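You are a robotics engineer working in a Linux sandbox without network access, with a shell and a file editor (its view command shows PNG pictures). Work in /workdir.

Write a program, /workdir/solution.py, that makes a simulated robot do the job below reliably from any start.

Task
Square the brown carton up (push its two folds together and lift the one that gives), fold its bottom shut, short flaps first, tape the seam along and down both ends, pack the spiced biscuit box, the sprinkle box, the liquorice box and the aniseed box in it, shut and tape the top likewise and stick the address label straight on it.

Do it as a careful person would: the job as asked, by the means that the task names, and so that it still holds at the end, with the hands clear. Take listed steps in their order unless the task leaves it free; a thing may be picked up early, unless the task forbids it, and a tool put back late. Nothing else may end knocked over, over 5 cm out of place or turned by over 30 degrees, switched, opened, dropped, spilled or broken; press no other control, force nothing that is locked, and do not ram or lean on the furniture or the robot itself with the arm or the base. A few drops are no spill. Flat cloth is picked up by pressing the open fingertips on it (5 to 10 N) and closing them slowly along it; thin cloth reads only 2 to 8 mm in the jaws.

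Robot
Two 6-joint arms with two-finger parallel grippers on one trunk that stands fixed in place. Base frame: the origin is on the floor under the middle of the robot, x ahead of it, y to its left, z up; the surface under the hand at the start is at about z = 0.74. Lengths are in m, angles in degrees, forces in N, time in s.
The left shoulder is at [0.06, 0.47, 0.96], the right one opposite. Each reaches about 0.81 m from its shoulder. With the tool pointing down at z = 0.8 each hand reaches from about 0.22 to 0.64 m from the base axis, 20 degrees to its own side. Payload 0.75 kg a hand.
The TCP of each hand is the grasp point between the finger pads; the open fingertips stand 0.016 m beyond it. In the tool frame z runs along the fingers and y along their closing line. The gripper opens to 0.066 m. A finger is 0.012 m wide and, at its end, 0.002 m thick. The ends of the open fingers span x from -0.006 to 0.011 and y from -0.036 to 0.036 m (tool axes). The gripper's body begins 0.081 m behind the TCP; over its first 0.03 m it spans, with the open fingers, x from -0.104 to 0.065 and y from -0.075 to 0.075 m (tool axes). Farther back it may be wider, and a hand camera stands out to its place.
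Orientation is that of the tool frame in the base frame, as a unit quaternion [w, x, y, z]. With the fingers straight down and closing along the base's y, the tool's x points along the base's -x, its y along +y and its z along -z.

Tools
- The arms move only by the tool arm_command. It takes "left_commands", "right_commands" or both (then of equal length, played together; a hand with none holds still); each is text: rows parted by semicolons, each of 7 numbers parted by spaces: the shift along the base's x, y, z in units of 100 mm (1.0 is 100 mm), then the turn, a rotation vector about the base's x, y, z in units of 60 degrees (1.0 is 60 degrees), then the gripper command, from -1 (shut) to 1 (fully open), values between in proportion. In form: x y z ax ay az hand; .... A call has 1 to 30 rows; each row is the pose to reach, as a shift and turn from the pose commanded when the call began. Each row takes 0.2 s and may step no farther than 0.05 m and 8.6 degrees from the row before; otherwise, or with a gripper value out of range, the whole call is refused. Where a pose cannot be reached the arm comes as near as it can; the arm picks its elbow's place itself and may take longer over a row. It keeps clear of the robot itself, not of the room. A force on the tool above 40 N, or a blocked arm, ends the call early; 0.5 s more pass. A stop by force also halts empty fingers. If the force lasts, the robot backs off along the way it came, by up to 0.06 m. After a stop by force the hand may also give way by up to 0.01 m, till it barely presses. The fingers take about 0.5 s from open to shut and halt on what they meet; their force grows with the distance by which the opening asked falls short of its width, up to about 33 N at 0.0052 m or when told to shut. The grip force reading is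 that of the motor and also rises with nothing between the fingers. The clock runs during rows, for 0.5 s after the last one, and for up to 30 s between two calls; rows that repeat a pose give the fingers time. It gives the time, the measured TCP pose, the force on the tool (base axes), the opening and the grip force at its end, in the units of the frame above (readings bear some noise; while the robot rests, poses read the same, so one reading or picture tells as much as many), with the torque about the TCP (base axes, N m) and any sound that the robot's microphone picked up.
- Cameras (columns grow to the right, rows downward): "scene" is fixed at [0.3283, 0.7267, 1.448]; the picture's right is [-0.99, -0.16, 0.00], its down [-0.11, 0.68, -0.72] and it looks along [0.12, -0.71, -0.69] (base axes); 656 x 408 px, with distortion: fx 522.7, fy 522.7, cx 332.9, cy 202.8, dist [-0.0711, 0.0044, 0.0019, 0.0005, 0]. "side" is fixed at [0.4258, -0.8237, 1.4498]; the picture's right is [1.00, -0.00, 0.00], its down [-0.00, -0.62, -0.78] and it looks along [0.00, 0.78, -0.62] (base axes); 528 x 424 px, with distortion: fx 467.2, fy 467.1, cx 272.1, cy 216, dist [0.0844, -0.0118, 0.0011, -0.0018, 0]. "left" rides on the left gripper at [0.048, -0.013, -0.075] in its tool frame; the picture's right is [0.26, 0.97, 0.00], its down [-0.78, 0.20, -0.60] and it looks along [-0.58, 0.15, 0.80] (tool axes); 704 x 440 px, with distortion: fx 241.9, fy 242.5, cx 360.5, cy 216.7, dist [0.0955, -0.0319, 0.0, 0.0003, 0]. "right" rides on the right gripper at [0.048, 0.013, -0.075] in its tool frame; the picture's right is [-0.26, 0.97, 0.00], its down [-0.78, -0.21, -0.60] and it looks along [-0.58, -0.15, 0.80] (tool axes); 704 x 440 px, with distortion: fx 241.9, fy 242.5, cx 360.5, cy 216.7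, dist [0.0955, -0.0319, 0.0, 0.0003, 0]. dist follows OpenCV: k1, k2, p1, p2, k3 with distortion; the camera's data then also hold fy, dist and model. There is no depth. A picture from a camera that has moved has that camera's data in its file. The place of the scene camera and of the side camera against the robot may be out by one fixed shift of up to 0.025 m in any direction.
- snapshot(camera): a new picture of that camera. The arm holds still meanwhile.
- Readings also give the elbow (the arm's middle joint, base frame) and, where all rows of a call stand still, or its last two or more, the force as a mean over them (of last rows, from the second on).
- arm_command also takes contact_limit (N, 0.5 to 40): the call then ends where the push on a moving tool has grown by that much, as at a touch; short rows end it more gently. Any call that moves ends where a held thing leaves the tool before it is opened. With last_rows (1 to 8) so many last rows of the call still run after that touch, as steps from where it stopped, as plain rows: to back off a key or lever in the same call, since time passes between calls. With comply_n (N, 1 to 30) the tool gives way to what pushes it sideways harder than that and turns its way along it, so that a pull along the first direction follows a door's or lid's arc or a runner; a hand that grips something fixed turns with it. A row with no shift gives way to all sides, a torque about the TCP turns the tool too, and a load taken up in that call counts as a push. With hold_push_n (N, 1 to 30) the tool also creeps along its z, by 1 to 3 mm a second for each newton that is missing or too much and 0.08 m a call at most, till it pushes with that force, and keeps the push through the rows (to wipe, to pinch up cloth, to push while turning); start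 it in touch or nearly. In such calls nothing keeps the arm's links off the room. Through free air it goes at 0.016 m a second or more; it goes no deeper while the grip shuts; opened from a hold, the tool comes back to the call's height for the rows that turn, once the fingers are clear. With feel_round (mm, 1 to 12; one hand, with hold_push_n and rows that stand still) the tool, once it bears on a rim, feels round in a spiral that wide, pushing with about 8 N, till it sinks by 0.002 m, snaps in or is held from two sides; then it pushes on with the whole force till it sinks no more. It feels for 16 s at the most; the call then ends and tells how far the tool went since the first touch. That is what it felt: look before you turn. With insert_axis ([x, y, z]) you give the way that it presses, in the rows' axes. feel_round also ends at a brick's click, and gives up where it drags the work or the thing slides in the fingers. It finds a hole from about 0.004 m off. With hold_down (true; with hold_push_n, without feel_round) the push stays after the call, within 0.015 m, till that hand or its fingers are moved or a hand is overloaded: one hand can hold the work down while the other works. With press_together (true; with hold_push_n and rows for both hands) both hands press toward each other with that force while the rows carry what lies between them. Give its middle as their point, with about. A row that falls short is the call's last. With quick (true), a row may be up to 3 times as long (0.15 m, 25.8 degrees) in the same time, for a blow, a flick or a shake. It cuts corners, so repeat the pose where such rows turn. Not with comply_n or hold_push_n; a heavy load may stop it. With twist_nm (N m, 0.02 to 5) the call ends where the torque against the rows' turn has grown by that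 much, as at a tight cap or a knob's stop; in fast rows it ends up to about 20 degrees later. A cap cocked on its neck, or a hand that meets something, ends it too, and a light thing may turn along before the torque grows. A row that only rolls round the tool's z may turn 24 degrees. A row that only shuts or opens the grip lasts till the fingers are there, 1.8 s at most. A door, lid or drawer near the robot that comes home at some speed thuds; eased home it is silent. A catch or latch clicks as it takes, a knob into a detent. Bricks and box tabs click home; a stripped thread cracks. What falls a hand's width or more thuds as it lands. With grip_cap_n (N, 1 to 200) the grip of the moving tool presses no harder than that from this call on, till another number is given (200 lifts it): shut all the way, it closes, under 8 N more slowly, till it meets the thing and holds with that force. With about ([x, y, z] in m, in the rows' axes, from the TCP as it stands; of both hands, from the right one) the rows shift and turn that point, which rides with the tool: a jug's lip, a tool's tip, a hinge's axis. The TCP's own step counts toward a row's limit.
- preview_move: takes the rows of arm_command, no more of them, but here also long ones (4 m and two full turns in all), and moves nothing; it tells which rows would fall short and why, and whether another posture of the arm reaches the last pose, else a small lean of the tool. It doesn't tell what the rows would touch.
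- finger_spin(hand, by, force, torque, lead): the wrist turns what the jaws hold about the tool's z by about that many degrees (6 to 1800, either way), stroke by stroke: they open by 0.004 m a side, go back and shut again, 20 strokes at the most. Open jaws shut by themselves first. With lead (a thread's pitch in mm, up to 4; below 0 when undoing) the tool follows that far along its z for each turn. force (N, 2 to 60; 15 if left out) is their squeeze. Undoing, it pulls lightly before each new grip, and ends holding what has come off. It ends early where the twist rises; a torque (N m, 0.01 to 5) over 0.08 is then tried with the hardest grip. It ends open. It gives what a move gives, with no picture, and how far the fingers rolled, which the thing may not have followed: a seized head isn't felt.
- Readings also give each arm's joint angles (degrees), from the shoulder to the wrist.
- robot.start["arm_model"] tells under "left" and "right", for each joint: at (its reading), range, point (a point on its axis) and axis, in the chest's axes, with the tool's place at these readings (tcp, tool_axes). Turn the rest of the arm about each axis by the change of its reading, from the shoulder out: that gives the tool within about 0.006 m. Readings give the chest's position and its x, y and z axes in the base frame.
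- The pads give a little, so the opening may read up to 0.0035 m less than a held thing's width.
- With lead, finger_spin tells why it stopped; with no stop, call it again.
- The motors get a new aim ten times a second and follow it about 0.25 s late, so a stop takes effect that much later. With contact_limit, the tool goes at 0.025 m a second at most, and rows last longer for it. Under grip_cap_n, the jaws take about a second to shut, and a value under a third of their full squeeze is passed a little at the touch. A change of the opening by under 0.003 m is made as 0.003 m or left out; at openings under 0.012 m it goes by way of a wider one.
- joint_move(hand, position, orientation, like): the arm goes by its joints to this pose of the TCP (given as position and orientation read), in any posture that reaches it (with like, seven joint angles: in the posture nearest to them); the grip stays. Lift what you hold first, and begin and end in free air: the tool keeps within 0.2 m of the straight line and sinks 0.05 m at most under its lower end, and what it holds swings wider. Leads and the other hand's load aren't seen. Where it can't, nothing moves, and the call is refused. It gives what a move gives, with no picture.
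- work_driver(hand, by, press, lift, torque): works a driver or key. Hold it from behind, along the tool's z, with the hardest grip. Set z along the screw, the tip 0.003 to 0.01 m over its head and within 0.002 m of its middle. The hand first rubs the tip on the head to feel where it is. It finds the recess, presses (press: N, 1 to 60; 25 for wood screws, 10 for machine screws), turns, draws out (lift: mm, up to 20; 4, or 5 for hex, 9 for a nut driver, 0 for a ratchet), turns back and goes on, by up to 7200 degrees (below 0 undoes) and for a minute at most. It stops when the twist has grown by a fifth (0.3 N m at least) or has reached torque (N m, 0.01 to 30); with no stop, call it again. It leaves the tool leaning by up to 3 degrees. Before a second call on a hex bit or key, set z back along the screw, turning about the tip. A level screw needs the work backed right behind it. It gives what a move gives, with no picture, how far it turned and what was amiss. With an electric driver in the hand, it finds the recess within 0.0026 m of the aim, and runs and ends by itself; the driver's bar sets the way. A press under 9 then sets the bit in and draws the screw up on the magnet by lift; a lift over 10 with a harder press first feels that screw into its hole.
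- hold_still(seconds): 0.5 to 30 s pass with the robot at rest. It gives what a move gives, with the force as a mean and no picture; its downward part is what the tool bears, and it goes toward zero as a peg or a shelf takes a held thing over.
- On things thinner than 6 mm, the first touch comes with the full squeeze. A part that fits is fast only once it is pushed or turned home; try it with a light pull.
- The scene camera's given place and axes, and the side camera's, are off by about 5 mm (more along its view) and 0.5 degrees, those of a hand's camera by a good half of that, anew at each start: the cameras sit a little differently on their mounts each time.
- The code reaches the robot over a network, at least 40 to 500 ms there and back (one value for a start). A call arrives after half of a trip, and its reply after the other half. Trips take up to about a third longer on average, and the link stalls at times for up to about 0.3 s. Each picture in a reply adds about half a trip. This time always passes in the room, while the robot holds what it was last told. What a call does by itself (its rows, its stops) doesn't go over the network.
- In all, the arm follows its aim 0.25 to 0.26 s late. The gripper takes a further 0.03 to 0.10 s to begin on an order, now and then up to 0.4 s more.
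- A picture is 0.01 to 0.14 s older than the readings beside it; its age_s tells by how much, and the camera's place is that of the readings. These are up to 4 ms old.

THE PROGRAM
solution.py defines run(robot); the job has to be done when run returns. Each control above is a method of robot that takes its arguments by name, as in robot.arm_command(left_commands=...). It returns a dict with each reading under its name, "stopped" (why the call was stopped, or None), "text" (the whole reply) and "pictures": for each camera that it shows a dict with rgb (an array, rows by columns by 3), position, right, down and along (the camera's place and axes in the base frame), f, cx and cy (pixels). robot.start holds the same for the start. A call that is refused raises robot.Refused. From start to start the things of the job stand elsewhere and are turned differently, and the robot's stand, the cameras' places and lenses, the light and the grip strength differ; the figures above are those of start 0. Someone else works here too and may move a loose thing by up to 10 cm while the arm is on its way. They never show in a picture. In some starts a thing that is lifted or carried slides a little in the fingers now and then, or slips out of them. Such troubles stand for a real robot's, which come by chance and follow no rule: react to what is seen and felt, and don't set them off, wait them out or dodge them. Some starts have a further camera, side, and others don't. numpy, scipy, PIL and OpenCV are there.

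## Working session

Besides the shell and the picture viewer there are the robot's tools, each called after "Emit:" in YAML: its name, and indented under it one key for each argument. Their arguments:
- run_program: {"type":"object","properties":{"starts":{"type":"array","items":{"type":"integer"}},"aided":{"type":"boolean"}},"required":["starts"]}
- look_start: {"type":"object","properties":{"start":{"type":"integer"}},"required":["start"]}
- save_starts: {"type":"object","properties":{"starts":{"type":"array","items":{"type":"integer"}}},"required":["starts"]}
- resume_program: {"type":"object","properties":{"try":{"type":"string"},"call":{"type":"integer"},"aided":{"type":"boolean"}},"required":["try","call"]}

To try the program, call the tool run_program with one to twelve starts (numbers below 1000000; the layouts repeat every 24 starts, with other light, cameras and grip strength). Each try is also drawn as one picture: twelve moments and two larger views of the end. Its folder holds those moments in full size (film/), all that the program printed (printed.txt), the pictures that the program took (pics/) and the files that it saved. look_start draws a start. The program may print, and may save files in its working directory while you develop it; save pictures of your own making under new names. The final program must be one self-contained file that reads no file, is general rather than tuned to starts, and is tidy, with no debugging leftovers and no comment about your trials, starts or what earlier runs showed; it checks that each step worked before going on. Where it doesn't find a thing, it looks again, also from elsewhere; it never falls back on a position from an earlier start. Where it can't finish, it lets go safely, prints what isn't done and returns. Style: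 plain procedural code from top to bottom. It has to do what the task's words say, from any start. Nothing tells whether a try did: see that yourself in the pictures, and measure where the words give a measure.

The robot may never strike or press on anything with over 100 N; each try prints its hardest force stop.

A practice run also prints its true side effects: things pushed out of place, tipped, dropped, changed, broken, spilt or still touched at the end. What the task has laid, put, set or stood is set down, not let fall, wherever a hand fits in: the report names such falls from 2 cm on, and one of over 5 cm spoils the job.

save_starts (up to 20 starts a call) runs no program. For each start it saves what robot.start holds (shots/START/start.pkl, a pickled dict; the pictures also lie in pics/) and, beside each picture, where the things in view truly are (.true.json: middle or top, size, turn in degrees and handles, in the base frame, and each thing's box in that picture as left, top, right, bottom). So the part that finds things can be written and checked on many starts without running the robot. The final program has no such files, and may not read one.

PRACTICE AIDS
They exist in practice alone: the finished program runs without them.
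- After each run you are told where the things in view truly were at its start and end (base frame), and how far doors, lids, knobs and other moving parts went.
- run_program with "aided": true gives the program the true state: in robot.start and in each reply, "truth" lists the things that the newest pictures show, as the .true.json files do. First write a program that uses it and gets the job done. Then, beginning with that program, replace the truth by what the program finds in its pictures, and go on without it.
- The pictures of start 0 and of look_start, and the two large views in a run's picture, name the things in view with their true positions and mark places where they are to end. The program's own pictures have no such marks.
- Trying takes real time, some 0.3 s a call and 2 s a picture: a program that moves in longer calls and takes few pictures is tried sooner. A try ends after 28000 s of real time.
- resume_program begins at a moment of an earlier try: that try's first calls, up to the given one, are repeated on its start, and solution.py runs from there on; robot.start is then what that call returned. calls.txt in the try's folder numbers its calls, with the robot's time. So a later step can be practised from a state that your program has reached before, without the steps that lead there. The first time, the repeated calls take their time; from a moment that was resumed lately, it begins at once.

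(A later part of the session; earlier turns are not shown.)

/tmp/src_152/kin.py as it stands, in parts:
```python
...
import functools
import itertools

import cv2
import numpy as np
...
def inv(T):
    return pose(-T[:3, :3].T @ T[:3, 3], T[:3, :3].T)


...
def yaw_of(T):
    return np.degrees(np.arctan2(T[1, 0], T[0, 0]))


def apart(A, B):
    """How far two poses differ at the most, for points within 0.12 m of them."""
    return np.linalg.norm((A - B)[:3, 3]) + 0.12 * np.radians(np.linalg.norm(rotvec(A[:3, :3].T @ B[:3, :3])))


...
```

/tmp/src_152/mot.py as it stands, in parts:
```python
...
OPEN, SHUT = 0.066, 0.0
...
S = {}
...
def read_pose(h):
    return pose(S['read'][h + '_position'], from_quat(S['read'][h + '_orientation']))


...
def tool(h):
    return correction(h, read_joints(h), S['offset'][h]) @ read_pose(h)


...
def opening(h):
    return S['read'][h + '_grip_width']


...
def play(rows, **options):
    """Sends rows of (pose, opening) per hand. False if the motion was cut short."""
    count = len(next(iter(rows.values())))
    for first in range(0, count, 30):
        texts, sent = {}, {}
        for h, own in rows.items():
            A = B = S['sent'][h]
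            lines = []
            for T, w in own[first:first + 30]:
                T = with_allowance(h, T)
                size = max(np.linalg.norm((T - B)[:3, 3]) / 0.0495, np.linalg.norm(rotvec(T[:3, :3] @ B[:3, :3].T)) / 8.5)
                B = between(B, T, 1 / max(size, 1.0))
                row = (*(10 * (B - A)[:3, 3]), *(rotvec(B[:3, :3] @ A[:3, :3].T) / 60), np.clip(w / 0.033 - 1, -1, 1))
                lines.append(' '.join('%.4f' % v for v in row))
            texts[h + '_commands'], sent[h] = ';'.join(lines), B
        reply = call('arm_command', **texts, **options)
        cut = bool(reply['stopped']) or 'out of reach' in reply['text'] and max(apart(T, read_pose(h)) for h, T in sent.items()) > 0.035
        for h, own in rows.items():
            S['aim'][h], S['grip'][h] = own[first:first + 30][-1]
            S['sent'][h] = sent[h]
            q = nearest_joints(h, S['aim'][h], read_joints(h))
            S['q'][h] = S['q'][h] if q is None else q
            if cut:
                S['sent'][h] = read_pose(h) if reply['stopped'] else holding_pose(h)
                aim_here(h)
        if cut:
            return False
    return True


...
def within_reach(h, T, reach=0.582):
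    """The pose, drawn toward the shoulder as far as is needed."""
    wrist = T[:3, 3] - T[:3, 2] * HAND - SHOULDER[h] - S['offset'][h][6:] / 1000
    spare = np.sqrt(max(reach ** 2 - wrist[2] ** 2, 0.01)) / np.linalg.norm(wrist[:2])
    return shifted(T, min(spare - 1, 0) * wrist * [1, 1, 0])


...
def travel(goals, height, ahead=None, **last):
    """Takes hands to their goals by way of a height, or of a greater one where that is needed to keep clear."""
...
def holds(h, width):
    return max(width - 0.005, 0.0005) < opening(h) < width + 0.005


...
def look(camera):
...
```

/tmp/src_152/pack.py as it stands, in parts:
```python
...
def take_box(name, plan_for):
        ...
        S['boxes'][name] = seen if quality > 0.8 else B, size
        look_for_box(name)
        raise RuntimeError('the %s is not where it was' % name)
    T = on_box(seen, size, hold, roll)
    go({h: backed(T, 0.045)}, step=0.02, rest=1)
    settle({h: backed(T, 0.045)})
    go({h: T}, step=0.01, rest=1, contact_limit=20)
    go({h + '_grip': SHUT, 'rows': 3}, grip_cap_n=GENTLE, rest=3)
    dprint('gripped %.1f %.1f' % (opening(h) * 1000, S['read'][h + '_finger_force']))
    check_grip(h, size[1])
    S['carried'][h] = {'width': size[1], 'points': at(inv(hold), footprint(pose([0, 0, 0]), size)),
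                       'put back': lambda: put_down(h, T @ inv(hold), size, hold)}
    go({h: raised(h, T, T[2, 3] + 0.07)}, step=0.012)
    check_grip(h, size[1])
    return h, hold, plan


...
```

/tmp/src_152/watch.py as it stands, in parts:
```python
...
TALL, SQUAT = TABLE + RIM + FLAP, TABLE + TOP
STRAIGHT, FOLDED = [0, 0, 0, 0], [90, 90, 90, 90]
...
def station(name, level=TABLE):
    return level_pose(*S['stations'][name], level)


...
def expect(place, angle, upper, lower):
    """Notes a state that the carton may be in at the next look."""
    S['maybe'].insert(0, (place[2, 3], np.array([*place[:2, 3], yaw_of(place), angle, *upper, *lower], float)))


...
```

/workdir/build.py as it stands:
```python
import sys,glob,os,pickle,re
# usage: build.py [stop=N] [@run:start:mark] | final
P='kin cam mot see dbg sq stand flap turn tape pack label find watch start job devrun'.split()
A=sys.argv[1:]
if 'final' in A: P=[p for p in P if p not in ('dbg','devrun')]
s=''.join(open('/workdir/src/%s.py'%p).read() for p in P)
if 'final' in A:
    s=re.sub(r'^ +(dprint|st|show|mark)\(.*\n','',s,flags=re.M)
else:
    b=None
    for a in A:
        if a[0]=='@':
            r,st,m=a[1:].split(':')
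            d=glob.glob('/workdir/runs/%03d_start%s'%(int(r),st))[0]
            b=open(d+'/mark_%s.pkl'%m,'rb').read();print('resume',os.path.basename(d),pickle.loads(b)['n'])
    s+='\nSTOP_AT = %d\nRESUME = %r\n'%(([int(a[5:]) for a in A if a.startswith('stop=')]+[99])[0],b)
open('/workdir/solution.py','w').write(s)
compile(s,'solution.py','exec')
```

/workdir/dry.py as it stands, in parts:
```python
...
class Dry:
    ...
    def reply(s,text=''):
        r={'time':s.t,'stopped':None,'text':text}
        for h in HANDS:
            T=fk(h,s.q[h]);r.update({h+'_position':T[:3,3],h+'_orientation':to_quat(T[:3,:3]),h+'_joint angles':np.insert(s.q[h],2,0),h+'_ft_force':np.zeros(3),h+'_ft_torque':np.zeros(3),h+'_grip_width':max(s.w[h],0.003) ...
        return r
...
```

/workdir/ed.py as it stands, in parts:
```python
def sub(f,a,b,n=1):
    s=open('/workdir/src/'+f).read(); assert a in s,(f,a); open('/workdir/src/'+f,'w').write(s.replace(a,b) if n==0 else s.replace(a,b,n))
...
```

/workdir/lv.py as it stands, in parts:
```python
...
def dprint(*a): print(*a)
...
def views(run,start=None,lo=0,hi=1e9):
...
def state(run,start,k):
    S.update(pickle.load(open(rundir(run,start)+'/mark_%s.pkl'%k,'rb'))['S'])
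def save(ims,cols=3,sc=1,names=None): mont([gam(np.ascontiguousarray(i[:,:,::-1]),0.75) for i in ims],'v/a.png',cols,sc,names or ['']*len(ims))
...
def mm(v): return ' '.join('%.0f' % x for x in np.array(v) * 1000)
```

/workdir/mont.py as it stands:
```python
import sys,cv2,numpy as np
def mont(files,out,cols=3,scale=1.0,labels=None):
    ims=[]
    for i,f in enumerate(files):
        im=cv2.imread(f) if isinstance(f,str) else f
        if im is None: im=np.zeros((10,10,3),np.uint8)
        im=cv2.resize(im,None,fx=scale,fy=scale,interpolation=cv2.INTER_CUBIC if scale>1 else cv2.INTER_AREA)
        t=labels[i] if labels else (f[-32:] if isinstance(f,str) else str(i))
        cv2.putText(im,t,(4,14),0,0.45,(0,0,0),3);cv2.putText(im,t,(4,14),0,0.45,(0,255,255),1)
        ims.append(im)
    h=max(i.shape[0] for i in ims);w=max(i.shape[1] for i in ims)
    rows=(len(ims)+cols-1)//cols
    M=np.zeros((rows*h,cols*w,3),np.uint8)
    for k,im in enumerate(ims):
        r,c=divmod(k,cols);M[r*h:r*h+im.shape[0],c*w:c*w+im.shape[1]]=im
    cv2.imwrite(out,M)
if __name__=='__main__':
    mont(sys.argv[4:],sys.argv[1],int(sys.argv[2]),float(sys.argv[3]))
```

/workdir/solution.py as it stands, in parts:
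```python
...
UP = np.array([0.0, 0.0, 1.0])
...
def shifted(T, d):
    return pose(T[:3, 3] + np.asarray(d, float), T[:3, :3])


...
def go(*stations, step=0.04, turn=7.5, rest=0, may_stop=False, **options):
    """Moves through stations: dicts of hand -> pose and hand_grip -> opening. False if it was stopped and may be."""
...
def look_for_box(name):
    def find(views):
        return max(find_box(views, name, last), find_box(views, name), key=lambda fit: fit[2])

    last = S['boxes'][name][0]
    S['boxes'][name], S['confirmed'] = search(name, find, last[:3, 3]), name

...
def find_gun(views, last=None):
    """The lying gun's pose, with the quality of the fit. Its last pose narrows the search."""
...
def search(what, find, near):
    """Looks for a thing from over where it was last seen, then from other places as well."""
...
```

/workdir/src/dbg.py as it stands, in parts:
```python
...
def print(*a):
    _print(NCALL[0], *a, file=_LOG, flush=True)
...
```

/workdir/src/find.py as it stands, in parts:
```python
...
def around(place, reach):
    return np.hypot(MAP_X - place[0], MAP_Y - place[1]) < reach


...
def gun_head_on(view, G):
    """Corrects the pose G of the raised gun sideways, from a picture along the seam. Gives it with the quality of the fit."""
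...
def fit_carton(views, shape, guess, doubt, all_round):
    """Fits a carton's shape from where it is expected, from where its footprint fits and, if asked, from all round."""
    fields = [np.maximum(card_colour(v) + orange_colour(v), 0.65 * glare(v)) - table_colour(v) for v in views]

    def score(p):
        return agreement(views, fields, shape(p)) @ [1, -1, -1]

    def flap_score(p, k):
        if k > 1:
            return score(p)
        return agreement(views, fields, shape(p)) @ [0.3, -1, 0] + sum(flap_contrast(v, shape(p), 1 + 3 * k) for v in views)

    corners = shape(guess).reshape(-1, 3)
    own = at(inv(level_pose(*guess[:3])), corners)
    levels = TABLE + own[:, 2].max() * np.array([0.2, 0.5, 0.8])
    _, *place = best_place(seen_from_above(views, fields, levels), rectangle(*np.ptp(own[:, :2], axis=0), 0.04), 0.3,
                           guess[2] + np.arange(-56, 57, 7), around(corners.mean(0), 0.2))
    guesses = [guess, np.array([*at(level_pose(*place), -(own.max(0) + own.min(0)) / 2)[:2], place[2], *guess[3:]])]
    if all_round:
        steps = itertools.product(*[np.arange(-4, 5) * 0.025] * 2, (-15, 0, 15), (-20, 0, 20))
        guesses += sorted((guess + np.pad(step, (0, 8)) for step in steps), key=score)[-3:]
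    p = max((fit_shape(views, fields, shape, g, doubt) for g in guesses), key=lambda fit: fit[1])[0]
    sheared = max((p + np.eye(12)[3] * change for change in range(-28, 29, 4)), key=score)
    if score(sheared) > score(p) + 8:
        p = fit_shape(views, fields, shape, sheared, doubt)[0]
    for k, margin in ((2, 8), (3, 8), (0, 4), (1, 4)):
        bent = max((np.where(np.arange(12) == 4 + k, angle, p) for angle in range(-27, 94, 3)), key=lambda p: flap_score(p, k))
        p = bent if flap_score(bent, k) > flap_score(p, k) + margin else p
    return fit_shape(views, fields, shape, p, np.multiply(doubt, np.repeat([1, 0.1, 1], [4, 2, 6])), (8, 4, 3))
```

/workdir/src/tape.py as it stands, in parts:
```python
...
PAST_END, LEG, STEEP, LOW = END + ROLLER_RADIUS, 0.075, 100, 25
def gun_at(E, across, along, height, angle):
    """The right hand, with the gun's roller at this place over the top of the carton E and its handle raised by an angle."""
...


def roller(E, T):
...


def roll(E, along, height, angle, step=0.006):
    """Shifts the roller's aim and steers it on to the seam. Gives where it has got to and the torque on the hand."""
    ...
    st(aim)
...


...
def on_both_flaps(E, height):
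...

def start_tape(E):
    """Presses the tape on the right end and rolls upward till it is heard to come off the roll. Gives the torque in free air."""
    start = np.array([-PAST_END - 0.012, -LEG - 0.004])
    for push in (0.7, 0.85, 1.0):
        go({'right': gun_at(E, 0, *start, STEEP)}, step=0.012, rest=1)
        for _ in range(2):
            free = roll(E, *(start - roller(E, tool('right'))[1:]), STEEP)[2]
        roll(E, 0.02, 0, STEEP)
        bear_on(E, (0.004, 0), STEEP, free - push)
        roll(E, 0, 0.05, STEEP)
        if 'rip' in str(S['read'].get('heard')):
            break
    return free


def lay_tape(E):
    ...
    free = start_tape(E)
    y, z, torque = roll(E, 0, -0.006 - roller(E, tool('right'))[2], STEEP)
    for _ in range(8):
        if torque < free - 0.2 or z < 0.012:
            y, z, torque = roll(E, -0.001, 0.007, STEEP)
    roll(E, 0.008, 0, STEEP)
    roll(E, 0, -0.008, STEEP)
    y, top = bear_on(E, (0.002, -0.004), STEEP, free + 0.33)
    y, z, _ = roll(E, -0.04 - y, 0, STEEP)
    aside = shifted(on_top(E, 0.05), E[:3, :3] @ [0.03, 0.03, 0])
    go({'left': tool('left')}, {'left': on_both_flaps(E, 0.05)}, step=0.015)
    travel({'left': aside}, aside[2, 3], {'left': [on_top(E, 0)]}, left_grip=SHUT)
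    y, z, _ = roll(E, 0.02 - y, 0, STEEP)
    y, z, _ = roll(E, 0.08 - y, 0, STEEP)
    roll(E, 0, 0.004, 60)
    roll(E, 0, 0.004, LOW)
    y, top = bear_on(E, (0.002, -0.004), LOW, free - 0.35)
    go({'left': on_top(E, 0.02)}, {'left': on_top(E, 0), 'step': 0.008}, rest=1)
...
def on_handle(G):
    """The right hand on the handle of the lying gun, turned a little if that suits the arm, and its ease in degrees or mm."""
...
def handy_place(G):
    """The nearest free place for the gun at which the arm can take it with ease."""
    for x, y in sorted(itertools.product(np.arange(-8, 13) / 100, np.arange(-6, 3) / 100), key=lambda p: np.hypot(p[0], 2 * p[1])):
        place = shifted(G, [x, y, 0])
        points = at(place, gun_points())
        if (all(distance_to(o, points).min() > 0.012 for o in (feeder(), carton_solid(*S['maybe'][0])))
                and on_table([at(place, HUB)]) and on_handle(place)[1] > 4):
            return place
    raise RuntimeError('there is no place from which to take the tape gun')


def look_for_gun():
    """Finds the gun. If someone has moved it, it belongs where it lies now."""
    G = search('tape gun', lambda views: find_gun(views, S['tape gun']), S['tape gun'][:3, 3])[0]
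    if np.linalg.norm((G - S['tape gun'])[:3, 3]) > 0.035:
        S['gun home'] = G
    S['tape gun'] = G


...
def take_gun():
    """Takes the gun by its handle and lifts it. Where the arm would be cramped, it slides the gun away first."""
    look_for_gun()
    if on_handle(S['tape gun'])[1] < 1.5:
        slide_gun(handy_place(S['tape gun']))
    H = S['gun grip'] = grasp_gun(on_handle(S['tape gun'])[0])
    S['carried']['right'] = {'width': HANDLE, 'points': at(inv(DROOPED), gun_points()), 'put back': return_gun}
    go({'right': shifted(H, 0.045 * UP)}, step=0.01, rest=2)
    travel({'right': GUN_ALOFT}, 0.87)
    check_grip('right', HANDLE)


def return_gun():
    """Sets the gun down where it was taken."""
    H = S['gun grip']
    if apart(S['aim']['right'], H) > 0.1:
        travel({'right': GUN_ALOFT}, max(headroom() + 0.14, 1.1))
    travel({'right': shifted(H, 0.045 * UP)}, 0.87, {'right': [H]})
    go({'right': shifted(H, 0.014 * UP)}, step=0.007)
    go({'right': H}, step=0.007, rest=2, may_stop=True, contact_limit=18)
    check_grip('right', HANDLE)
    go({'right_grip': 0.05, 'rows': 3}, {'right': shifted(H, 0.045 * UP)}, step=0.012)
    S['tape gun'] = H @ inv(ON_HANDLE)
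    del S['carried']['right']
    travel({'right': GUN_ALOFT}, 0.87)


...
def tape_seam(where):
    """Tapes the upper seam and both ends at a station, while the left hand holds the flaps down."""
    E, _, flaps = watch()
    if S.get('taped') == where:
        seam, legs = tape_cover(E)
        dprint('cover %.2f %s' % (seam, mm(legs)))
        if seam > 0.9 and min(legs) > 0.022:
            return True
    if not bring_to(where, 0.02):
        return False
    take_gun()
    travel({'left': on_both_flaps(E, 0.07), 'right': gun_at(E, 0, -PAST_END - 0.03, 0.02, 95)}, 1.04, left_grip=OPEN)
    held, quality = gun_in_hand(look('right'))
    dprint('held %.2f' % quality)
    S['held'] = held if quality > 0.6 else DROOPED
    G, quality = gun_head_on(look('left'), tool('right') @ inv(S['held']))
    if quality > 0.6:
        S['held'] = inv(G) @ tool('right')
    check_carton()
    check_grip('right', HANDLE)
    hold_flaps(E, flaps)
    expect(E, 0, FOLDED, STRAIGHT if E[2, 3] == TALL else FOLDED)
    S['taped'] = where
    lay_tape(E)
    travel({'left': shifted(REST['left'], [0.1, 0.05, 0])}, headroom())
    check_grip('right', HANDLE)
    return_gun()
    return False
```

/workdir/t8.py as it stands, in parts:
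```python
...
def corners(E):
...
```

```bash
cd /workdir && for k in 2 3; do awk -v k=$k '/pressed/{n++} n==k && /^[0-9]+ +\. /' runs/154_start1044/log.txt | sed -n '1p;9,34p' | cut -c1-92; echo; done; grep -E "cover|Trouble" runs/154_start1044/log.txt | tail -4 | cut -c1-60; python3 - <<'E'
from lv import *
state(153,1049,13)
print(S['boxes']['aniseed box'])
V=[v for v in views(153,1049,505,514) if v['camera'] in ('left','scene')]+[v for v in views(154,1044,828,829)]
save([v['rgb'] for v in V],3,0.7,['%d %s'%(v['n'],v['camera']) for v in V])
E
```

```text
758    . 2 -147 -77 | -4 -148 -81 | -4 -160 -84 | 332 -155 F-5 M-0.07 g21.8 
766    . 8 -104 -76 | -1 -127 -85 | 1 -142 -90 | 332 -155 F-5 M-0.64 g21.8 
767    . 8 -100 -76 | -0 -125 -85 | 1 -142 -90 | 332 -155 F-4 M-0.71 g22.1 
768    . 8 -100 -26 | -2 -121 -39 | -0 -143 -46 | 332 -155 F-9 M-0.67 g22.4 rip
769    . 9 -100 7 | -0 -120 -6 | 2 -143 -15 | 332 -155 F-7 M-0.74 g22.4 rip
770    . 9 -101 14 | 1 -120 2 | 4 -142 -5 | 332 -155 F-7 M-0.68 g22.5 
771    . 8 -102 21 | -0 -114 12 | 6 -135 4 | 332 -155 F-7 M-0.27 g22.4 
772    . 8 -103 28 | 2 -106 20 | 18 -119 14 | 332 -155 F-8 M-0.00 g21.8 
773    . 6 -95 28 | 1 -95 19 | 16 -106 14 | 332 -155 F-2 M0.06 g21.8 
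774    . 5 -95 20 | 1 -94 16 | 17 -106 9 | 332 -155 F-0 M0.14 g21.8 
775    . 4 -93 16 | 2 -92 15 | 18 -102 10 | 332 -155 F3 M0.25 g21.8 
776    . 3 -91 12 | 1 -91 15 | 16 -101 11 | 332 -155 F3 M0.28 g21.8 
777    . 1 -89 8 | 1 -90 15 | 17 -100 11 | 332 -155 F5 M0.37 g21.8 
778    . 0 -40 8 | 2 -42 15 | 18 -52 11 | 332 -155 F3 M0.39 g21.8 
781    . -2 21 8 | 0 20 16 | 16 11 11 | 330 -156 F4 M0.38 g21.8 snap
782    . -3 80 8 | -1 79 16 | 14 69 11 | 330 -156 F4 M0.37 g21.8 rip
783    . -3 80 12 | -6 78 15 | 9 70 10 | 331 -156 F-2 M0.02 g21.8 
784    . -0 80 16 | -5 78 13 | 10 66 12 | 331 -156 F-2 M0.20 g21.8 
785    . 2 82 12 | -1 79 13 | 13 67 12 | 331 -156 F-1 M-0.22 g21.8 
786    . 2 84 8 | -1 80 12 | 15 69 11 | 331 -156 F0 M-0.42 g21.8 
795    . 1 111 8 | -2 108 12 | 13 97 10 | 331 -156 F-1 M-0.41 g21.8 rip
796    . 1 115 8 | -1 110 12 | 13 98 12 | 331 -156 F-1 M-0.44 g21.8 
797    . 1 119 8 | -1 115 12 | 13 102 12 | 331 -156 F-2 M-0.45 g21.8 
798    . 1 123 8 | -1 119 12 | 13 108 11 | 331 -156 F-1 M-0.32 g21.8 
799    . 1 127 8 | -2 125 12 | 15 113 11 | 331 -156 F-1 M-0.32 g21.8 
800    . 1 131 8 | -5 135 6 | 10 124 4 | 331 -156 F-4 M0.15 g21.8 
801    . 3 135 2 | -3 141 -2 | 12 130 -3 | 331 -156 F-4 M0.21 g21.8 

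872    . 1 -150 -77 | -4 -146 -81 | 2 -157 -83 | 331 -157 F-4 M-0.01 g21.8 
880    . 6 -107 -75 | -1 -128 -84 | 4 -142 -87 | 332 -156 F-4 M-0.55 g21.8 
881    . 6 -103 -75 | 0 -126 -83 | 4 -141 -87 | 332 -156 F-4 M-0.61 g22.0 
882    . 7 -99 -75 | -0 -124 -83 | 6 -142 -88 | 332 -156 F-5 M-0.63 g22.1 
883    . 7 -95 -75 | 0 -121 -83 | 6 -141 -88 | 332 -156 F-4 M-0.69 g22.3 
884    . 7 -91 -75 | 0 -118 -83 | 4 -142 -89 | 332 -156 F-4 M-0.72 g22.5 
885    . 7 -91 -25 | -1 -112 -38 | 4 -142 -46 | 332 -156 F-8 M-0.81 g23.0 rip
886    . 8 -91 7 | 0 -112 -5 | 7 -140 -14 | 332 -156 F-8 M-0.72 g23.0 rip
887    . 8 -92 14 | 1 -112 4 | 7 -140 -5 | 332 -156 F-7 M-0.68 g23.0 
888    . 7 -93 21 | 1 -106 13 | 7 -134 4 | 332 -156 F-7 M-0.26 g23.0 
889    . 7 -94 28 | 1 -97 20 | 18 -107 15 | 332 -156 F-8 M0.02 g21.8 
890    . 6 -86 28 | 2 -84 20 | 18 -94 15 | 332 -156 F-1 M0.08 g21.8 
891    . 6 -86 20 | 4 -82 15 | 18 -93 9 | 332 -156 F-2 M0.23 g21.8 
892    . 4 -84 16 | 3 -83 15 | 18 -92 11 | 332 -156 F2 M0.22 g21.8 
893    . 2 -82 12 | 3 -82 14 | 18 -93 10 | 332 -156 F3 M0.29 g21.8 
894    . 1 -80 8 | 3 -80 14 | 19 -92 10 | 332 -156 F4 M0.34 g21.8 
895    . -1 -41 8 | 2 -43 15 | 18 -52 11 | 332 -156 F3 M0.30 g21.8 
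898    . -1 22 8 | 2 22 15 | 17 12 10 | 332 -157 F2 M0.34 g21.8 snap
899    . -1 79 8 | 3 79 15 | 19 68 10 | 332 -157 F3 M0.39 g21.8 
900    . -2 79 12 | -3 81 15 | 12 70 11 | 331 -158 F-2 M0.05 g21.8 rip
901    . 0 79 16 | -0 80 13 | 15 69 12 | 331 -157 F-3 M0.20 g21.8 
902    . 2 81 12 | 1 81 13 | 16 70 11 | 331 -157 F-2 M-0.18 g21.8 
903    . 2 83 8 | 2 82 12 | 16 70 13 | 331 -157 F0 M-0.35 g21.8 
911    . 1 110 8 | 2 106 12 | 15 94 12 | 331 -157 F-0 M-0.31 g21.8 
912    . 1 114 8 | 2 111 12 | 15 100 10 | 331 -157 F-2 M-0.24 g21.8 
913    . 1 118 8 | 2 114 12 | 16 102 12 | 331 -157 F-1 M-0.31 g21.8 
914    . 1 122 8 | 2 117 12 | 15 105 12 | 331 -157 F-1 M-0.32 g21.8 

829   cover 0.35 45 45 | C[331 -156 876] y-41 t90 w88 L90 R9
944   cover 0.35 45 45 | C[332 -157 876] y-41 t90 w88 L90 R9
1064   cover 0.35 45 45 | C[332 -159 876] y-41 t90 w88 L90 R
1175   cover 1.00 45 45 | C[334 -160 876] y-41 t90 w88 L90 R
(array([[-0.822, -0.57 ,  0.   ,  0.42 ],
       [ 0.57 , -0.822,  0.   ,  0.44 ],
       [ 0.   ,  0.   ,  1.   ,  0.74 ],
       [ 0.   ,  0.   ,  0.   ,  1.   ]]), array([0.08 , 0.045, 0.032]))
```

View /workdir/v/a.png

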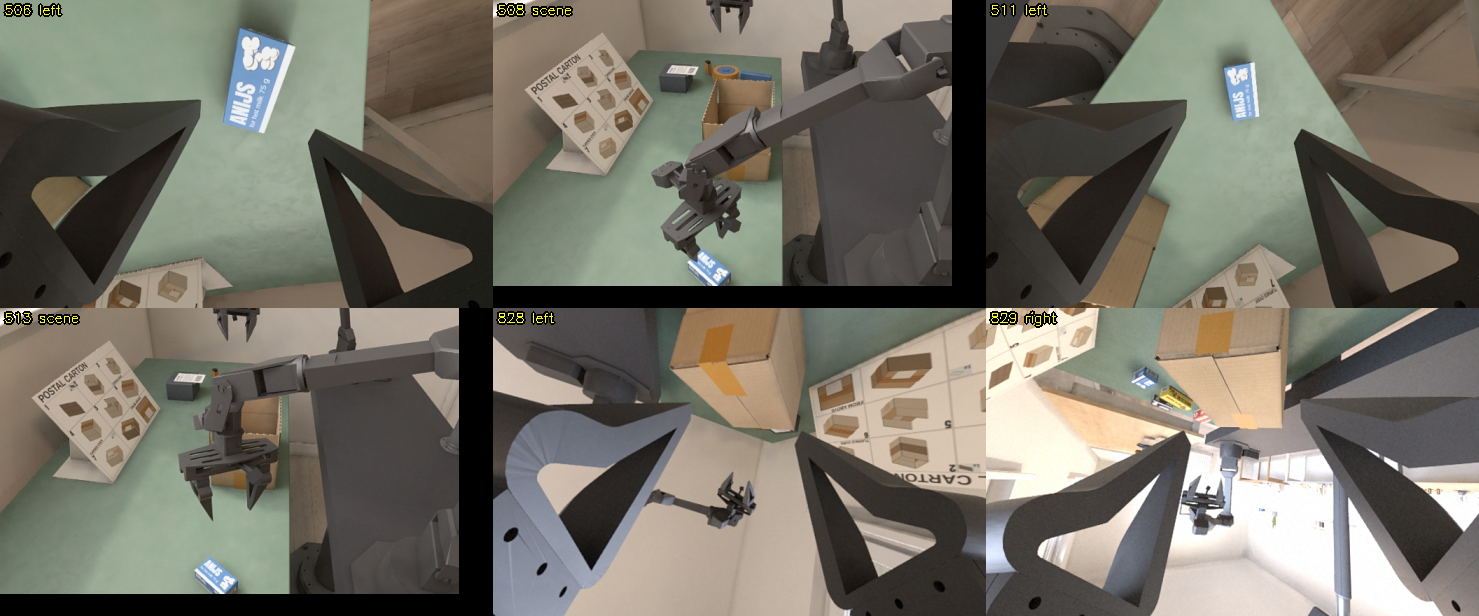

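```bash
cd /workdir && grep -h -A1 "TEXT.*out of reach" runs/1[345]*/log.txt | grep -v '^--' | cut -c1-215 | sed 's/(array.*//; s/ out of reach, approached as far as the arm can//' | grep -E "TEXT|Trouble" | awk '{$1=""; print}' | sed -E 's/rows? [0-9, ]+/R /g' | sort | uniq -c | sort -rn | head -24; grep -h "TEXT.*rows" runs/1[345]*/log.txt | head -3 | cut -c1-250
```

```text
     10  Trouble: a move was cut short: out of reach
      3  TEXT right hand: R (R : the arm would meet the robot's body; short by 0.015 m and 0.0 degrees)
      2  TEXT right hand: R (R : the arm would meet the robot's body; short by 0.003 m and 0.0 degrees)
      1  TEXT right hand: R (R : the arm would meet the robot's body; short by 0.02 m and 1.0 degrees)
      1  TEXT right hand: R (R : the arm would meet the robot's body; short by 0.018 m and 1.0 degrees)
      1  TEXT right hand: R (R : the arm would meet the robot's body; short by 0.012 m and 1.0 degrees)
      1  TEXT right hand: R (R : the arm would meet the robot's body; short by 0.011 m and 1.0 degrees)
      1  TEXT right hand: R (R : the arm would meet the robot's body; short by 0.01 m and 1.0 degrees)
      1  TEXT right hand: R (R : the arm would meet the robot's body; short by 0.008 m and 0.0 degrees)
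      1  TEXT right hand: R (R : the arm can't take that pose from this posture; short by 0.005 m and 2.0 degrees)
      1  TEXT left hand: R (R : the arm can't take that pose from this posture; short by 0.022 m and 8.0 degrees)
      1  TEXT left hand: R (R : the arm can't take that pose from this posture; short by 0.0 m and 3.0 degrees)
```

```bash
cd /workdir && python3 - <<'E'
from ed import *
sub('kin.py','import itertools\n','import itertools\nimport re\n')
sub('mot.py',"""        cut = bool(reply['stopped']) or 'out of reach' in reply['text'] and max(apart(T, read_pose(h)) for h, T in sent.items()) > 0.035
""","""        short = [float(m) + 0.002 * float(a) for m, a in re.findall(r'short by ([\\d.]+) m and ([\\d.]+) deg', reply['text'])]
        astray = 'out of reach' in reply['text'] and max(apart(T, read_pose(h)) for h, T in sent.items()) > 0.1
        cut = bool(reply['stopped']) or astray or max(short, default=0) > 0.03
""")
sub('tape.py',"""    travel({'left': on_both_flaps(E, 0.07), 'right': gun_at(E, 0, -PAST_END - 0.03, 0.02, 95)}, 1.04, left_grip=OPEN)
""","""    ready = within_reach('right', gun_at(E, 0, -PAST_END - 0.03, 0.02, 95), 0.59)
    travel({'left': on_both_flaps(E, 0.07), 'right': ready}, 1.04, left_grip=OPEN)
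""")
sub('tape.py',"""    G, quality = gun_head_on(look('left'), tool('right') @ inv(S['held']))
    if quality > 0.6:
        S['held'] = inv(G) @ tool('right')
""","""    sight_gun()
""")
sub('tape.py','''def start_tape(E):''','''def sight_gun():
    """The joints' play lets the gun hang askew. The left camera, which looks along the seam, shows by how much."""
    G, quality = gun_head_on(look('left'), tool('right') @ inv(S['held']))
    if quality > 0.6:
        S['held'] = inv(G) @ tool('right')


def start_tape(E):''')
sub('tape.py',"""    y, z, _ = roll(E, -0.04 - y, 0, STEEP)
""","""    sight_gun()
    for _ in range(3):
        if abs(roller(E, tool('right'))[0]) > 0.004:
            y, z, _ = roll(E, 0, 0, STEEP)
    y, z, _ = roll(E, -0.04 - y, 0, STEEP)
""")
sub('tape.py',"""    for x, y in sorted(itertools.product(np.arange(-8, 13) / 100, np.arange(-6, 3) / 100), key=lambda p: np.hypot(p[0], 2 * p[1])):
""","""    shifts = sorted(itertools.product(np.arange(-8, 13) / 100, np.arange(-6, 3) / 100), key=lambda p: np.hypot(p[0], 2 * p[1]))
    for ease, (x, y) in itertools.product((8, 4), shifts):
""")
sub('tape.py',"on_handle(place)[1] > 4)","on_handle(place)[1] > ease)")
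sub('pack.py',"""    dprint('gripped %.1f %.1f' % (opening(h) * 1000, S['read'][h + '_finger_force']))
""","""    dprint('gripped %.1f %.1f' % (opening(h) * 1000, S['read'][h + '_finger_force']))
    if holds(h, size[2]) and not holds(h, size[1]):
        S['boxes'][name], S['confirmed'] = (seen, size[[0, 2, 1]]), name
""")
E
cat > t7.py <<'E'
from lv import *
import time
for run,st in ((153,1044),(153,1049),(153,1052),(153,1048),(143,73),(143,75),(143,85),(143,89),(143,95),(143,1008),(143,1010),(143,1013),(143,1014),(143,1016),(143,1018)):
    state(run,st,8);G=S['tape gun'];e=on_handle(G)[1]
    s=''
    if e<1.5:
        E=station('tape bottom',TALL);expect(E,0,[53,53,88,88],STRAIGHT)
        t=time.time();P=handy_place(G);s='%s %.1f  %.1fs'%(mm((P-G)[:2,3]),on_handle(P)[1],time.time()-t)
    print(st,mm(G[:2,3]),'%.0f'%yaw_of(G),'ease %.1f'%e,s)
E
python3 t7.py
```

```text
1044 344 -406 -14 ease -2.0 70 0 8.4  0.3s
1049 460 -445 -10 ease 12.2 
1052 425 -531 -0 ease 8.3 
1048 430 -287 13 ease 15.2 
73 407 -384 1 ease 2.9 
75 415 -459 3 ease 1.7 
85 376 -462 -27 ease 2.7 
89 464 -442 -10 ease 12.5 
95 360 -494 -10 ease -2.0 80 -60 9.1  0.3s
1008 358 -539 -20 ease -2.0 80 0 9.0  0.3s
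1010 415 -494 -10 ease 1.4 40 -10 9.3  0.2s
1013 369 -408 -3 ease -2.0 90 -50 9.6  0.4s
1014 375 -420 -1 ease -2.0 80 -40 9.0  0.3s
1016 353 -486 -4 ease -2.0 90 -20 8.1  0.3s
1018 409 -345 -10 ease 13.4 
```

```bash
cd /workdir && python3 build.py stop=9 @153:1044:8
```

```text
resume 153_start1044 272
```

Emit:
resume_program:
  try: "153_start1044"
  call: 272
  aided: true

```text
start 1044: the program ran to its end; ended at 885 s after 152 calls; force stops 0; side effects: none; picture: runs/155_start1044/film.png
truly, at the start (base frame, m): brown carton middle [0.286, -0.036, 0.742], turned -90.0 degrees; spiced biscuit box middle [0.284, 0.355, 0.76], turned -101.0 degrees; brown carton inside top [0.241, -0.036, 0.828], turned -90.0 degrees; sprinkle box middle [0.309, 0.181, 0.76], turned 111.0 degrees; liquorice box middle [0.524, 0.142, 0.755], turned -66.0 degrees; aniseed box middle [0.502, 0.004, 0.756], turned -58.0 degrees; address label middle [0.641, -0.363, 0.815], turned -111.0 degrees; brown carton front top flap middle [0.38, -0.036, 0.742], turned to 0.0 degrees (shut 90.0, open 0.0); brown carton back top flap middle [0.379, -0.206, 0.752], turned to 0.0 degrees (shut 90.0, open 0.0); brown carton back wall middle [0.286, -0.206, 0.752], turned to 178.0 degrees (shut 90.0, open 0.0); brown carton left top flap middle [0.376, -0.001, 0.749], turned to 0.0 degrees (shut 90.0, open 0.0); brown carton left wall middle [0.286, -0.001, 0.749], turned to 2.0 degrees (shut 90.0, open 0.0); brown carton front bottom flap middle [0.192, -0.036, 0.742], turned to 0.0 degrees (shut 90.0, open 0.0); brown carton back bottom flap middle [0.192, -0.206, 0.752], turned to 0.0 degrees (shut 90.0, open 0.0); brown carton left bottom flap middle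 [0.196, -0.001, 0.749], turned to 0.0 degrees (shut 90.0, open 0.0); blue tape gun middle [0.35, -0.4, 0.769], turned -14.0 degrees
truly, at the end (base frame, m): brown carton middle [0.329, -0.161, 0.876], turned -43.0 degrees; spiced biscuit box middle [0.284, 0.355, 0.76], turned -101.0 degrees; brown carton inside top [0.388, -0.097, 0.921], turned -43.0 degrees; sprinkle box middle [0.426, 0.324, 0.76], turned 158.0 degrees; liquorice box middle [0.464, 0.423, 0.755], turned -7.0 degrees; aniseed box middle [0.543, 0.28, 0.756], turned 69.0 degrees; address label middle [0.641, -0.363, 0.815], turned -111.0 degrees; brown carton front bottom flap middle [0.358, -0.129, 0.927], turned to 90.2 degrees (shut 90.0, open 0.0); brown carton right bottom flap middle [0.448, -0.152, 0.923], turned to 90.0 degrees (shut 90.0, open 0.0); brown carton right wall middle [0.479, -0.182, 0.876], turned to 88.5 degrees (shut 90.0, open 0.0); brown carton back bottom flap middle [0.42, -0.068, 0.927], turned to 90.3 degrees (shut 90.0, open 0.0); brown carton left bottom flap middle [0.331, -0.046, 0.923], turned to 90.0 degrees (shut 90.0, open 0.0); brown carton front top flap middle [0.329, -0.16, 0.783], turned to 1.1 degrees (shut 90.0, open 0.0); blue tape gun middle [0.401, -0.398, 0.769], turned -22.0 degrees; brown carton right top flap middle [0.479, -0.182, 0.787], turned to -0.0 degrees (shut 90.0, open 0.0); brown carton back wall middle [0.45, -0.037, 0.876], turned to 91.5 degrees (shut 90.0, open 0.0)
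truly, parts that move: brown carton front top flap turns from 90 (shut) to 0 (open) degrees: 0 at the start, 0 to 1.1 on the way, 1.1 at the end; brown carton back top flap turns from 90 (shut) to 0 (open) degrees: 0 at the start, 0 to 0.6 on the way, 0.6 at the end; brown carton back wall turns from 90 (shut) to 0 (open) degrees: 178 at the start, 91 to 178 on the way, 91.5 at the end; brown carton left top flap turns from 90 (shut) to 0 (open) degrees: 0 at the start, 0 to 0 on the way, -0 at the end; brown carton left wall turns from 90 (shut) to 0 (open) degrees: 2 at the start, 2 to 89 on the way, 88.5 at the end; brown carton front bottom flap turns from 90 (shut) to 0 (open) degrees: 0 at the start, 0 to 90.3 on the way, 90.2 at the end; brown carton back bottom flap turns from 90 (shut) to 0 (open) degrees: 0 at the start, 0 to 90.3 on the way, 90.3 at the end; brown carton left bottom flap turns from 90 (shut) to 0 (open) degrees: 0 at the start, 0 to 90 on the way, 90 at the end
```

```bash
cd /workdir; grep -vE "bare|watch|caged|shoved" runs/155_start1044/log.txt | sed 's/ | C\[.*//' | cut -c1-100 | sed -n '1,75p'; python3 - <<'E'
from lv import *
L=open('runs/155_start1044/log.txt').read().split('\n')
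ns=[int(l.split()[0]) for l in L if 'head on' in l]+[int(l.split()[0]) for l in L if 'cover' in l]
V=[v for v in views(155,1044) if v['n'] in ns or v['n']==ns[-1]-1]
save([v['rgb'] for v in V],2,0.8,['%d %s'%(v['n'],v['camera']) for v in V])
E
```

```text
272 == 8 tape the bottom t=594
295   search tape gun 0.91
300   gun 0.63 12
304   grasp 21.7
311   gun 0.70 12
315   grasp 21.8
319   held 0.78
320   head on 0.85 [ -5.2   9.1 -13.4   0.    4.9  -0.2]
330   astride
340   pressed
342    . 2 -149 -76 | -3 -144 -81 | 2 -155 -83 | 329 -161 F-5 M-0.06 g21.8 
343    . 4 -152 -74 | 1 -148 -79 | 5 -159 -81 | 329 -161 F-5 M-0.02 g21.8 
344    . 3 -132 -74 | -0 -131 -84 | 5 -143 -87 | 329 -161 F-4 M0.02 g21.8 
345    . 3 -128 -74 | 0 -131 -85 | 6 -141 -87 | 329 -161 F-5 M0.00 g21.8 
346    . 3 -124 -74 | -0 -130 -84 | 5 -143 -87 | 329 -161 F-5 M-0.22 g21.8 
347    . 3 -120 -74 | -1 -130 -84 | 4 -142 -86 | 329 -161 F-5 M-0.27 g21.8 
348    . 4 -116 -74 | -1 -130 -84 | 5 -143 -87 | 329 -161 F-5 M-0.37 g21.8 
349    . 5 -112 -74 | -1 -129 -84 | 5 -141 -86 | 329 -161 F-4 M-0.47 g21.8 
350    . 5 -108 -74 | -1 -128 -84 | 6 -141 -87 | 329 -161 F-5 M-0.54 g21.8 
351    . 6 -104 -74 | -0 -128 -84 | 5 -140 -87 | 329 -161 F-6 M-0.63 g21.8 
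352    . 6 -100 -74 | -0 -125 -83 | 4 -141 -88 | 329 -161 F-4 M-0.63 g22.0 
353    . 7 -96 -74 | 0 -123 -83 | 7 -141 -87 | 329 -161 F-4 M-0.71 g22.3 
354    . 7 -92 -74 | -0 -120 -82 | 8 -142 -89 | 329 -161 F-5 M-0.69 g22.4 
355    . 7 -88 -74 | -0 -116 -83 | 6 -141 -90 | 329 -161 F-4 M-0.75 g22.7 
356    . 7 -88 -24 | -2 -112 -39 | 6 -140 -48 | 329 -161 F-8 M-0.85 g23.1 rip
357    . 8 -88 9 | -0 -111 -4 | 7 -143 -14 | 329 -161 F-8 M-0.65 g23.1 rip
358    . 8 -89 16 | 2 -108 9 | 10 -140 -0 | 329 -161 F-5 M-0.44 g23.1 
359    . 6 -90 23 | 1 -104 14 | 8 -135 4 | 329 -161 F-6 M-0.33 g23.1 rip
360    . 6 -91 30 | 1 -94 21 | 14 -105 16 | 329 -161 F-7 M0.01 g21.8 
361    . 5 -83 30 | 3 -82 20 | 16 -92 16 | 329 -161 F-3 M0.06 g21.8 
362    . 3 -83 22 | 1 -80 15 | 15 -89 11 | 329 -161 F-0 M0.09 g21.8 
363    . 3 -81 18 | 3 -79 14 | 16 -89 9 | 329 -161 F-0 M0.18 g21.8 
364    . 1 -79 14 | 2 -77 14 | 17 -88 9 | 329 -161 F2 M0.29 g21.8 
365    . -0 -77 10 | 3 -76 14 | 16 -85 10 | 329 -161 F5 M0.40 g21.8 
366   head on 0.82 [ -3.    5.6 -12.8  -1.2   3.6   0.8]
367    . 2 -77 10 | 3 -74 14 | 6 -83 10 | 329 -161 F-3 M0.31 g21.8 rip
368    . 0 -42 10 | 2 -45 14 | 4 -54 9 | 329 -161 F4 M0.34 g21.8 rip
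371    . -1 22 10 | 1 23 14 | 5 14 10 | 329 -161 F3 M0.35 g21.8 rip, rip
372    . -1 80 10 | 1 80 15 | 4 71 9 | 329 -161 F3 M0.21 g21.8 rip, rip
373    . -2 80 14 | -3 80 14 | -4 69 10 | 329 -161 F-2 M0.10 g21.8 
374    . -0 80 18 | -2 80 14 | -3 69 12 | 329 -161 F-4 M0.24 g21.8 
375    . 1 82 14 | -0 80 13 | -1 70 11 | 329 -161 F-2 M-0.14 g21.8 
376    . 1 84 10 | 1 81 13 | 0 71 10 | 329 -161 F-1 M-0.31 g21.8 
377    . 1 86 6 | 3 82 12 | 2 71 12 | 329 -161 F1 M-0.45 g21.8 
386    . -1 112 6 | -1 108 11 | -2 96 12 | 329 -161 F1 M-0.50 g21.8 rip
387    . -0 116 6 | 0 111 11 | -2 99 12 | 329 -161 F0 M-0.52 g21.8 
388    . -0 120 6 | -1 116 11 | -2 105 11 | 329 -161 F-0 M-0.46 g21.8 
389    . 0 124 6 | -1 119 11 | -0 109 11 | 329 -161 F-0 M-0.41 g21.8 
390    . 1 128 6 | -0 124 11 | -2 112 12 | 329 -161 F0 M-0.50 g21.8 
391    . 1 132 6 | -3 136 4 | -4 124 5 | 329 -161 F-2 M0.03 g21.8 
392    . 2 136 -1 | -2 142 -8 | -2 130 -8 | 329 -161 F-4 M0.21 g21.8 
393    . 4 126 -1 | -2 140 -18 | -2 130 -21 | 329 -161 F-5 M0.51 g21.8 rip
394    . 5 121 -1 | -1 140 -20 | -2 131 -24 | 329 -161 F-5 M0.66 g21.8 rip
395    . 5 121 -29 | 1 140 -39 | 2 131 -42 | 329 -161 F-1 M0.71 g21.8 rip
396    . 5 121 -66 | -1 139 -74 | -4 130 -79 | 329 -161 F-2 M0.71 g22.1 
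397    . 5 125 -44 | 0 138 -59 | -2 129 -64 | 329 -161 F-6 M0.60 g22.1 
398    . 5 125 -43 | 0 137 -58 | -3 129 -63 | 329 -161 F-6 M0.41 g22.1 
399    . 5 125 -42 | -1 137 -57 | -5 132 -63 | 329 -161 F-4 M0.48 g22.1 
400    . 6 125 -41 | -2 139 -55 | -5 132 -61 | 329 -161 F-5 M0.45 g22.1 snap
401    . 7 165 -36 | 2 166 -40 | 0 158 -45 | 329 -161 F-6 M0.26 g22.1 
418   cover 1.00 45 45
```

View /workdir/v/a.png

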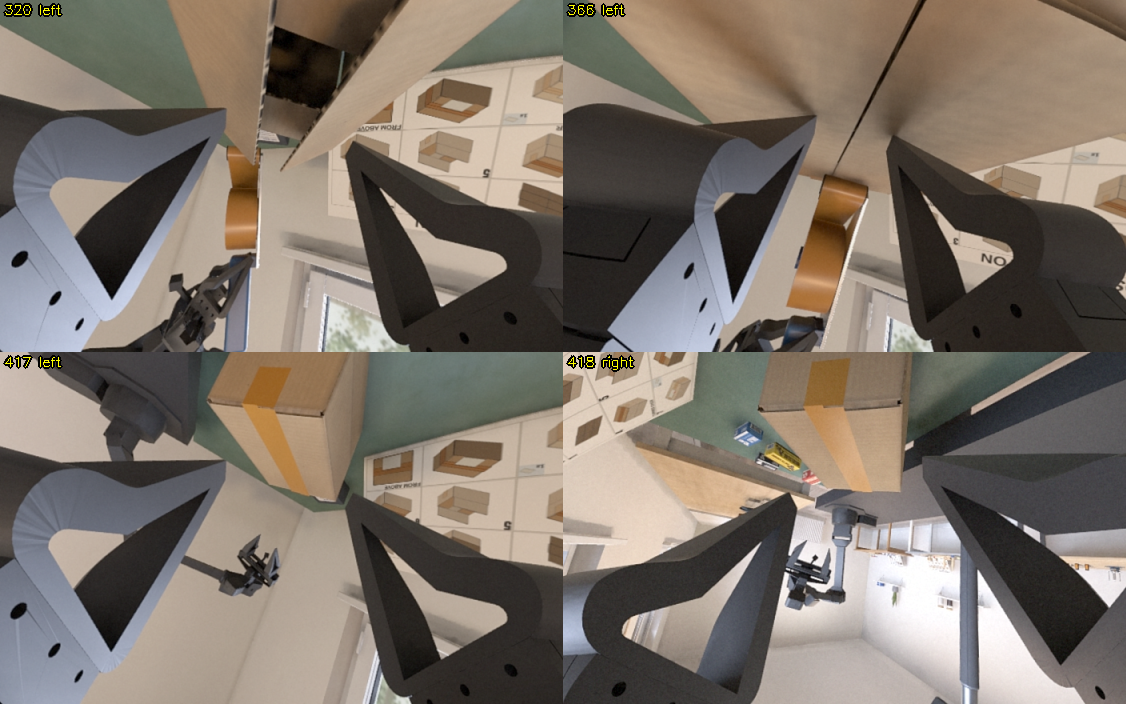

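```bash
cd /workdir && python3 - <<'E'
from ed import *
sub('find.py',"around(corners.mean(0), 0.2))","around(corners.mean(0), 0.45 if all_round else 0.2))")
sub('tape.py','''    """Finds the gun. If someone has moved it, it belongs where it lies now."""''','''    """Finds the gun. If someone else has moved it, it belongs where it lies now."""''')
sub('tape.py',"    if np.linalg.norm((G - S['tape gun'])[:3, 3]) > 0.035:","    if not S.pop('gun lifted', False) and np.linalg.norm((G - S['tape gun'])[:3, 3]) > 0.035:")
sub('tape.py',"""    go({'right': shifted(H, 0.045 * UP)}, step=0.01, rest=2)
""","""    S['gun lifted'] = True
    go({'right': shifted(H, 0.045 * UP)}, step=0.01, rest=2)
""")
sub('tape.py',"    del S['carried']['right']\n","    del S['carried']['right'], S['gun lifted']\n")
E
grep -n "'tape gun'\]\|gun lifted" src/*.py | cut -c1-170; python3 build.py final && python3 -m pyflakes solution.py 2>&1 | head; python3 -c "import ast;ast.parse(open('solution.py').read())"; grep -n "dprint\|mm(" solution.py | head -3; cp solution.py /tmp/final_156.py; rm -rf /tmp/src_156; cp -r src /tmp/src_156
```

```text
src/devrun.py:31:        S.setdefault('gun home', S['tape gun'])
src/pack.py:110:    gun = shifted(S['tape gun'], (TABLE - GUN_LEVEL) * UP), (0.31, 0.13, 0.058)
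src/start.py:47:    S['gun home'] = S['tape gun']
src/start.py:58:    S['shift'] = np.array([max(edge - 0.25, 0), np.clip(at(S['tape gun'], HUB)[1] + 0.34, 0, 0.07), 0])
src/tape.py:167:    G = search('tape gun', lambda views: find_gun(views, S['tape gun']), S['tape gun'][:3, 3])[0]
src/tape.py:168:    if not S.pop('gun lifted', False) and np.linalg.norm((G - S['tape gun'])[:3, 3]) > 0.035:
src/tape.py:170:    S['tape gun'] = G
src/tape.py:175:    hover, low = before_grip(H, S['tape gun'])
src/tape.py:177:    G, quality = find_gun(look_round(), S['tape gun'])
src/tape.py:178:    dprint('gun %.2f %.0f' % (quality, 1000 * apart(G, S['tape gun'])))
src/tape.py:179:    if quality < 0.6 or apart(G, S['tape gun']) > 0.03:
src/tape.py:181:    H, S['tape gun'] = G @ inv(S['tape gun']) @ H, G
src/tape.py:190:    grasp_gun(S['tape gun'] @ FROM_ABOVE)
src/tape.py:192:    S['tape gun'] = goal
src/tape.py:199:    if on_handle(S['tape gun'])[1] < 1.5:
src/tape.py:200:        slide_gun(handy_place(S['tape gun']))
src/tape.py:201:    H = S['gun grip'] = grasp_gun(on_handle(S['tape gun'])[0])
src/tape.py:203:    S['gun lifted'] = True
src/tape.py:219:    S['tape gun'] = H @ inv(ON_HANDLE)
src/tape.py:220:    del S['carried']['right'], S['gun lifted']
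src/tape.py:226:    dprint('gun off %.0f' % (1000 * apart(S['tape gun'], S['gun home'])))
src/tape.py:227:    if apart(S['tape gun'], S['gun home']) < 0.03:
python3.13: No module named pyflakes
```

```bash
cd /workdir && python3 - <<'E'
from ed import *
sub('tape.py',"""    G = search('tape gun', lambda views: find_gun(views, S['tape gun']), S['tape gun'][:3, 3])[0]
""","""    def find(views):
        return max(find_gun(views, S['tape gun']), find_gun(views), key=lambda fit: fit[1])

    G = search('tape gun', find, S['tape gun'][:3, 3])[0]
""")
E
python3 build.py final && python3 -c "import ast;ast.parse(open('solution.py').read())" && cp solution.py /tmp/final_156.py && rm -rf /tmp/src_156 && cp -r src /tmp/src_156 && grep -n -A9 "^def look_for_gun" solution.py
```

```text
1287:def look_for_gun():
1288-    """Finds the gun. If someone else has moved it, it belongs where it lies now."""
1289-    def find(views):
1290-        return max(find_gun(views, S['tape gun']), find_gun(views), key=lambda fit: fit[1])
1291-
1292-    G = search('tape gun', find, S['tape gun'][:3, 3])[0]
1293-    if not S.pop('gun lifted', False) and np.linalg.norm((G - S['tape gun'])[:3, 3]) > 0.035:
1294-        S['gun home'] = G
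1295-    S['tape gun'] = G
1296-
```

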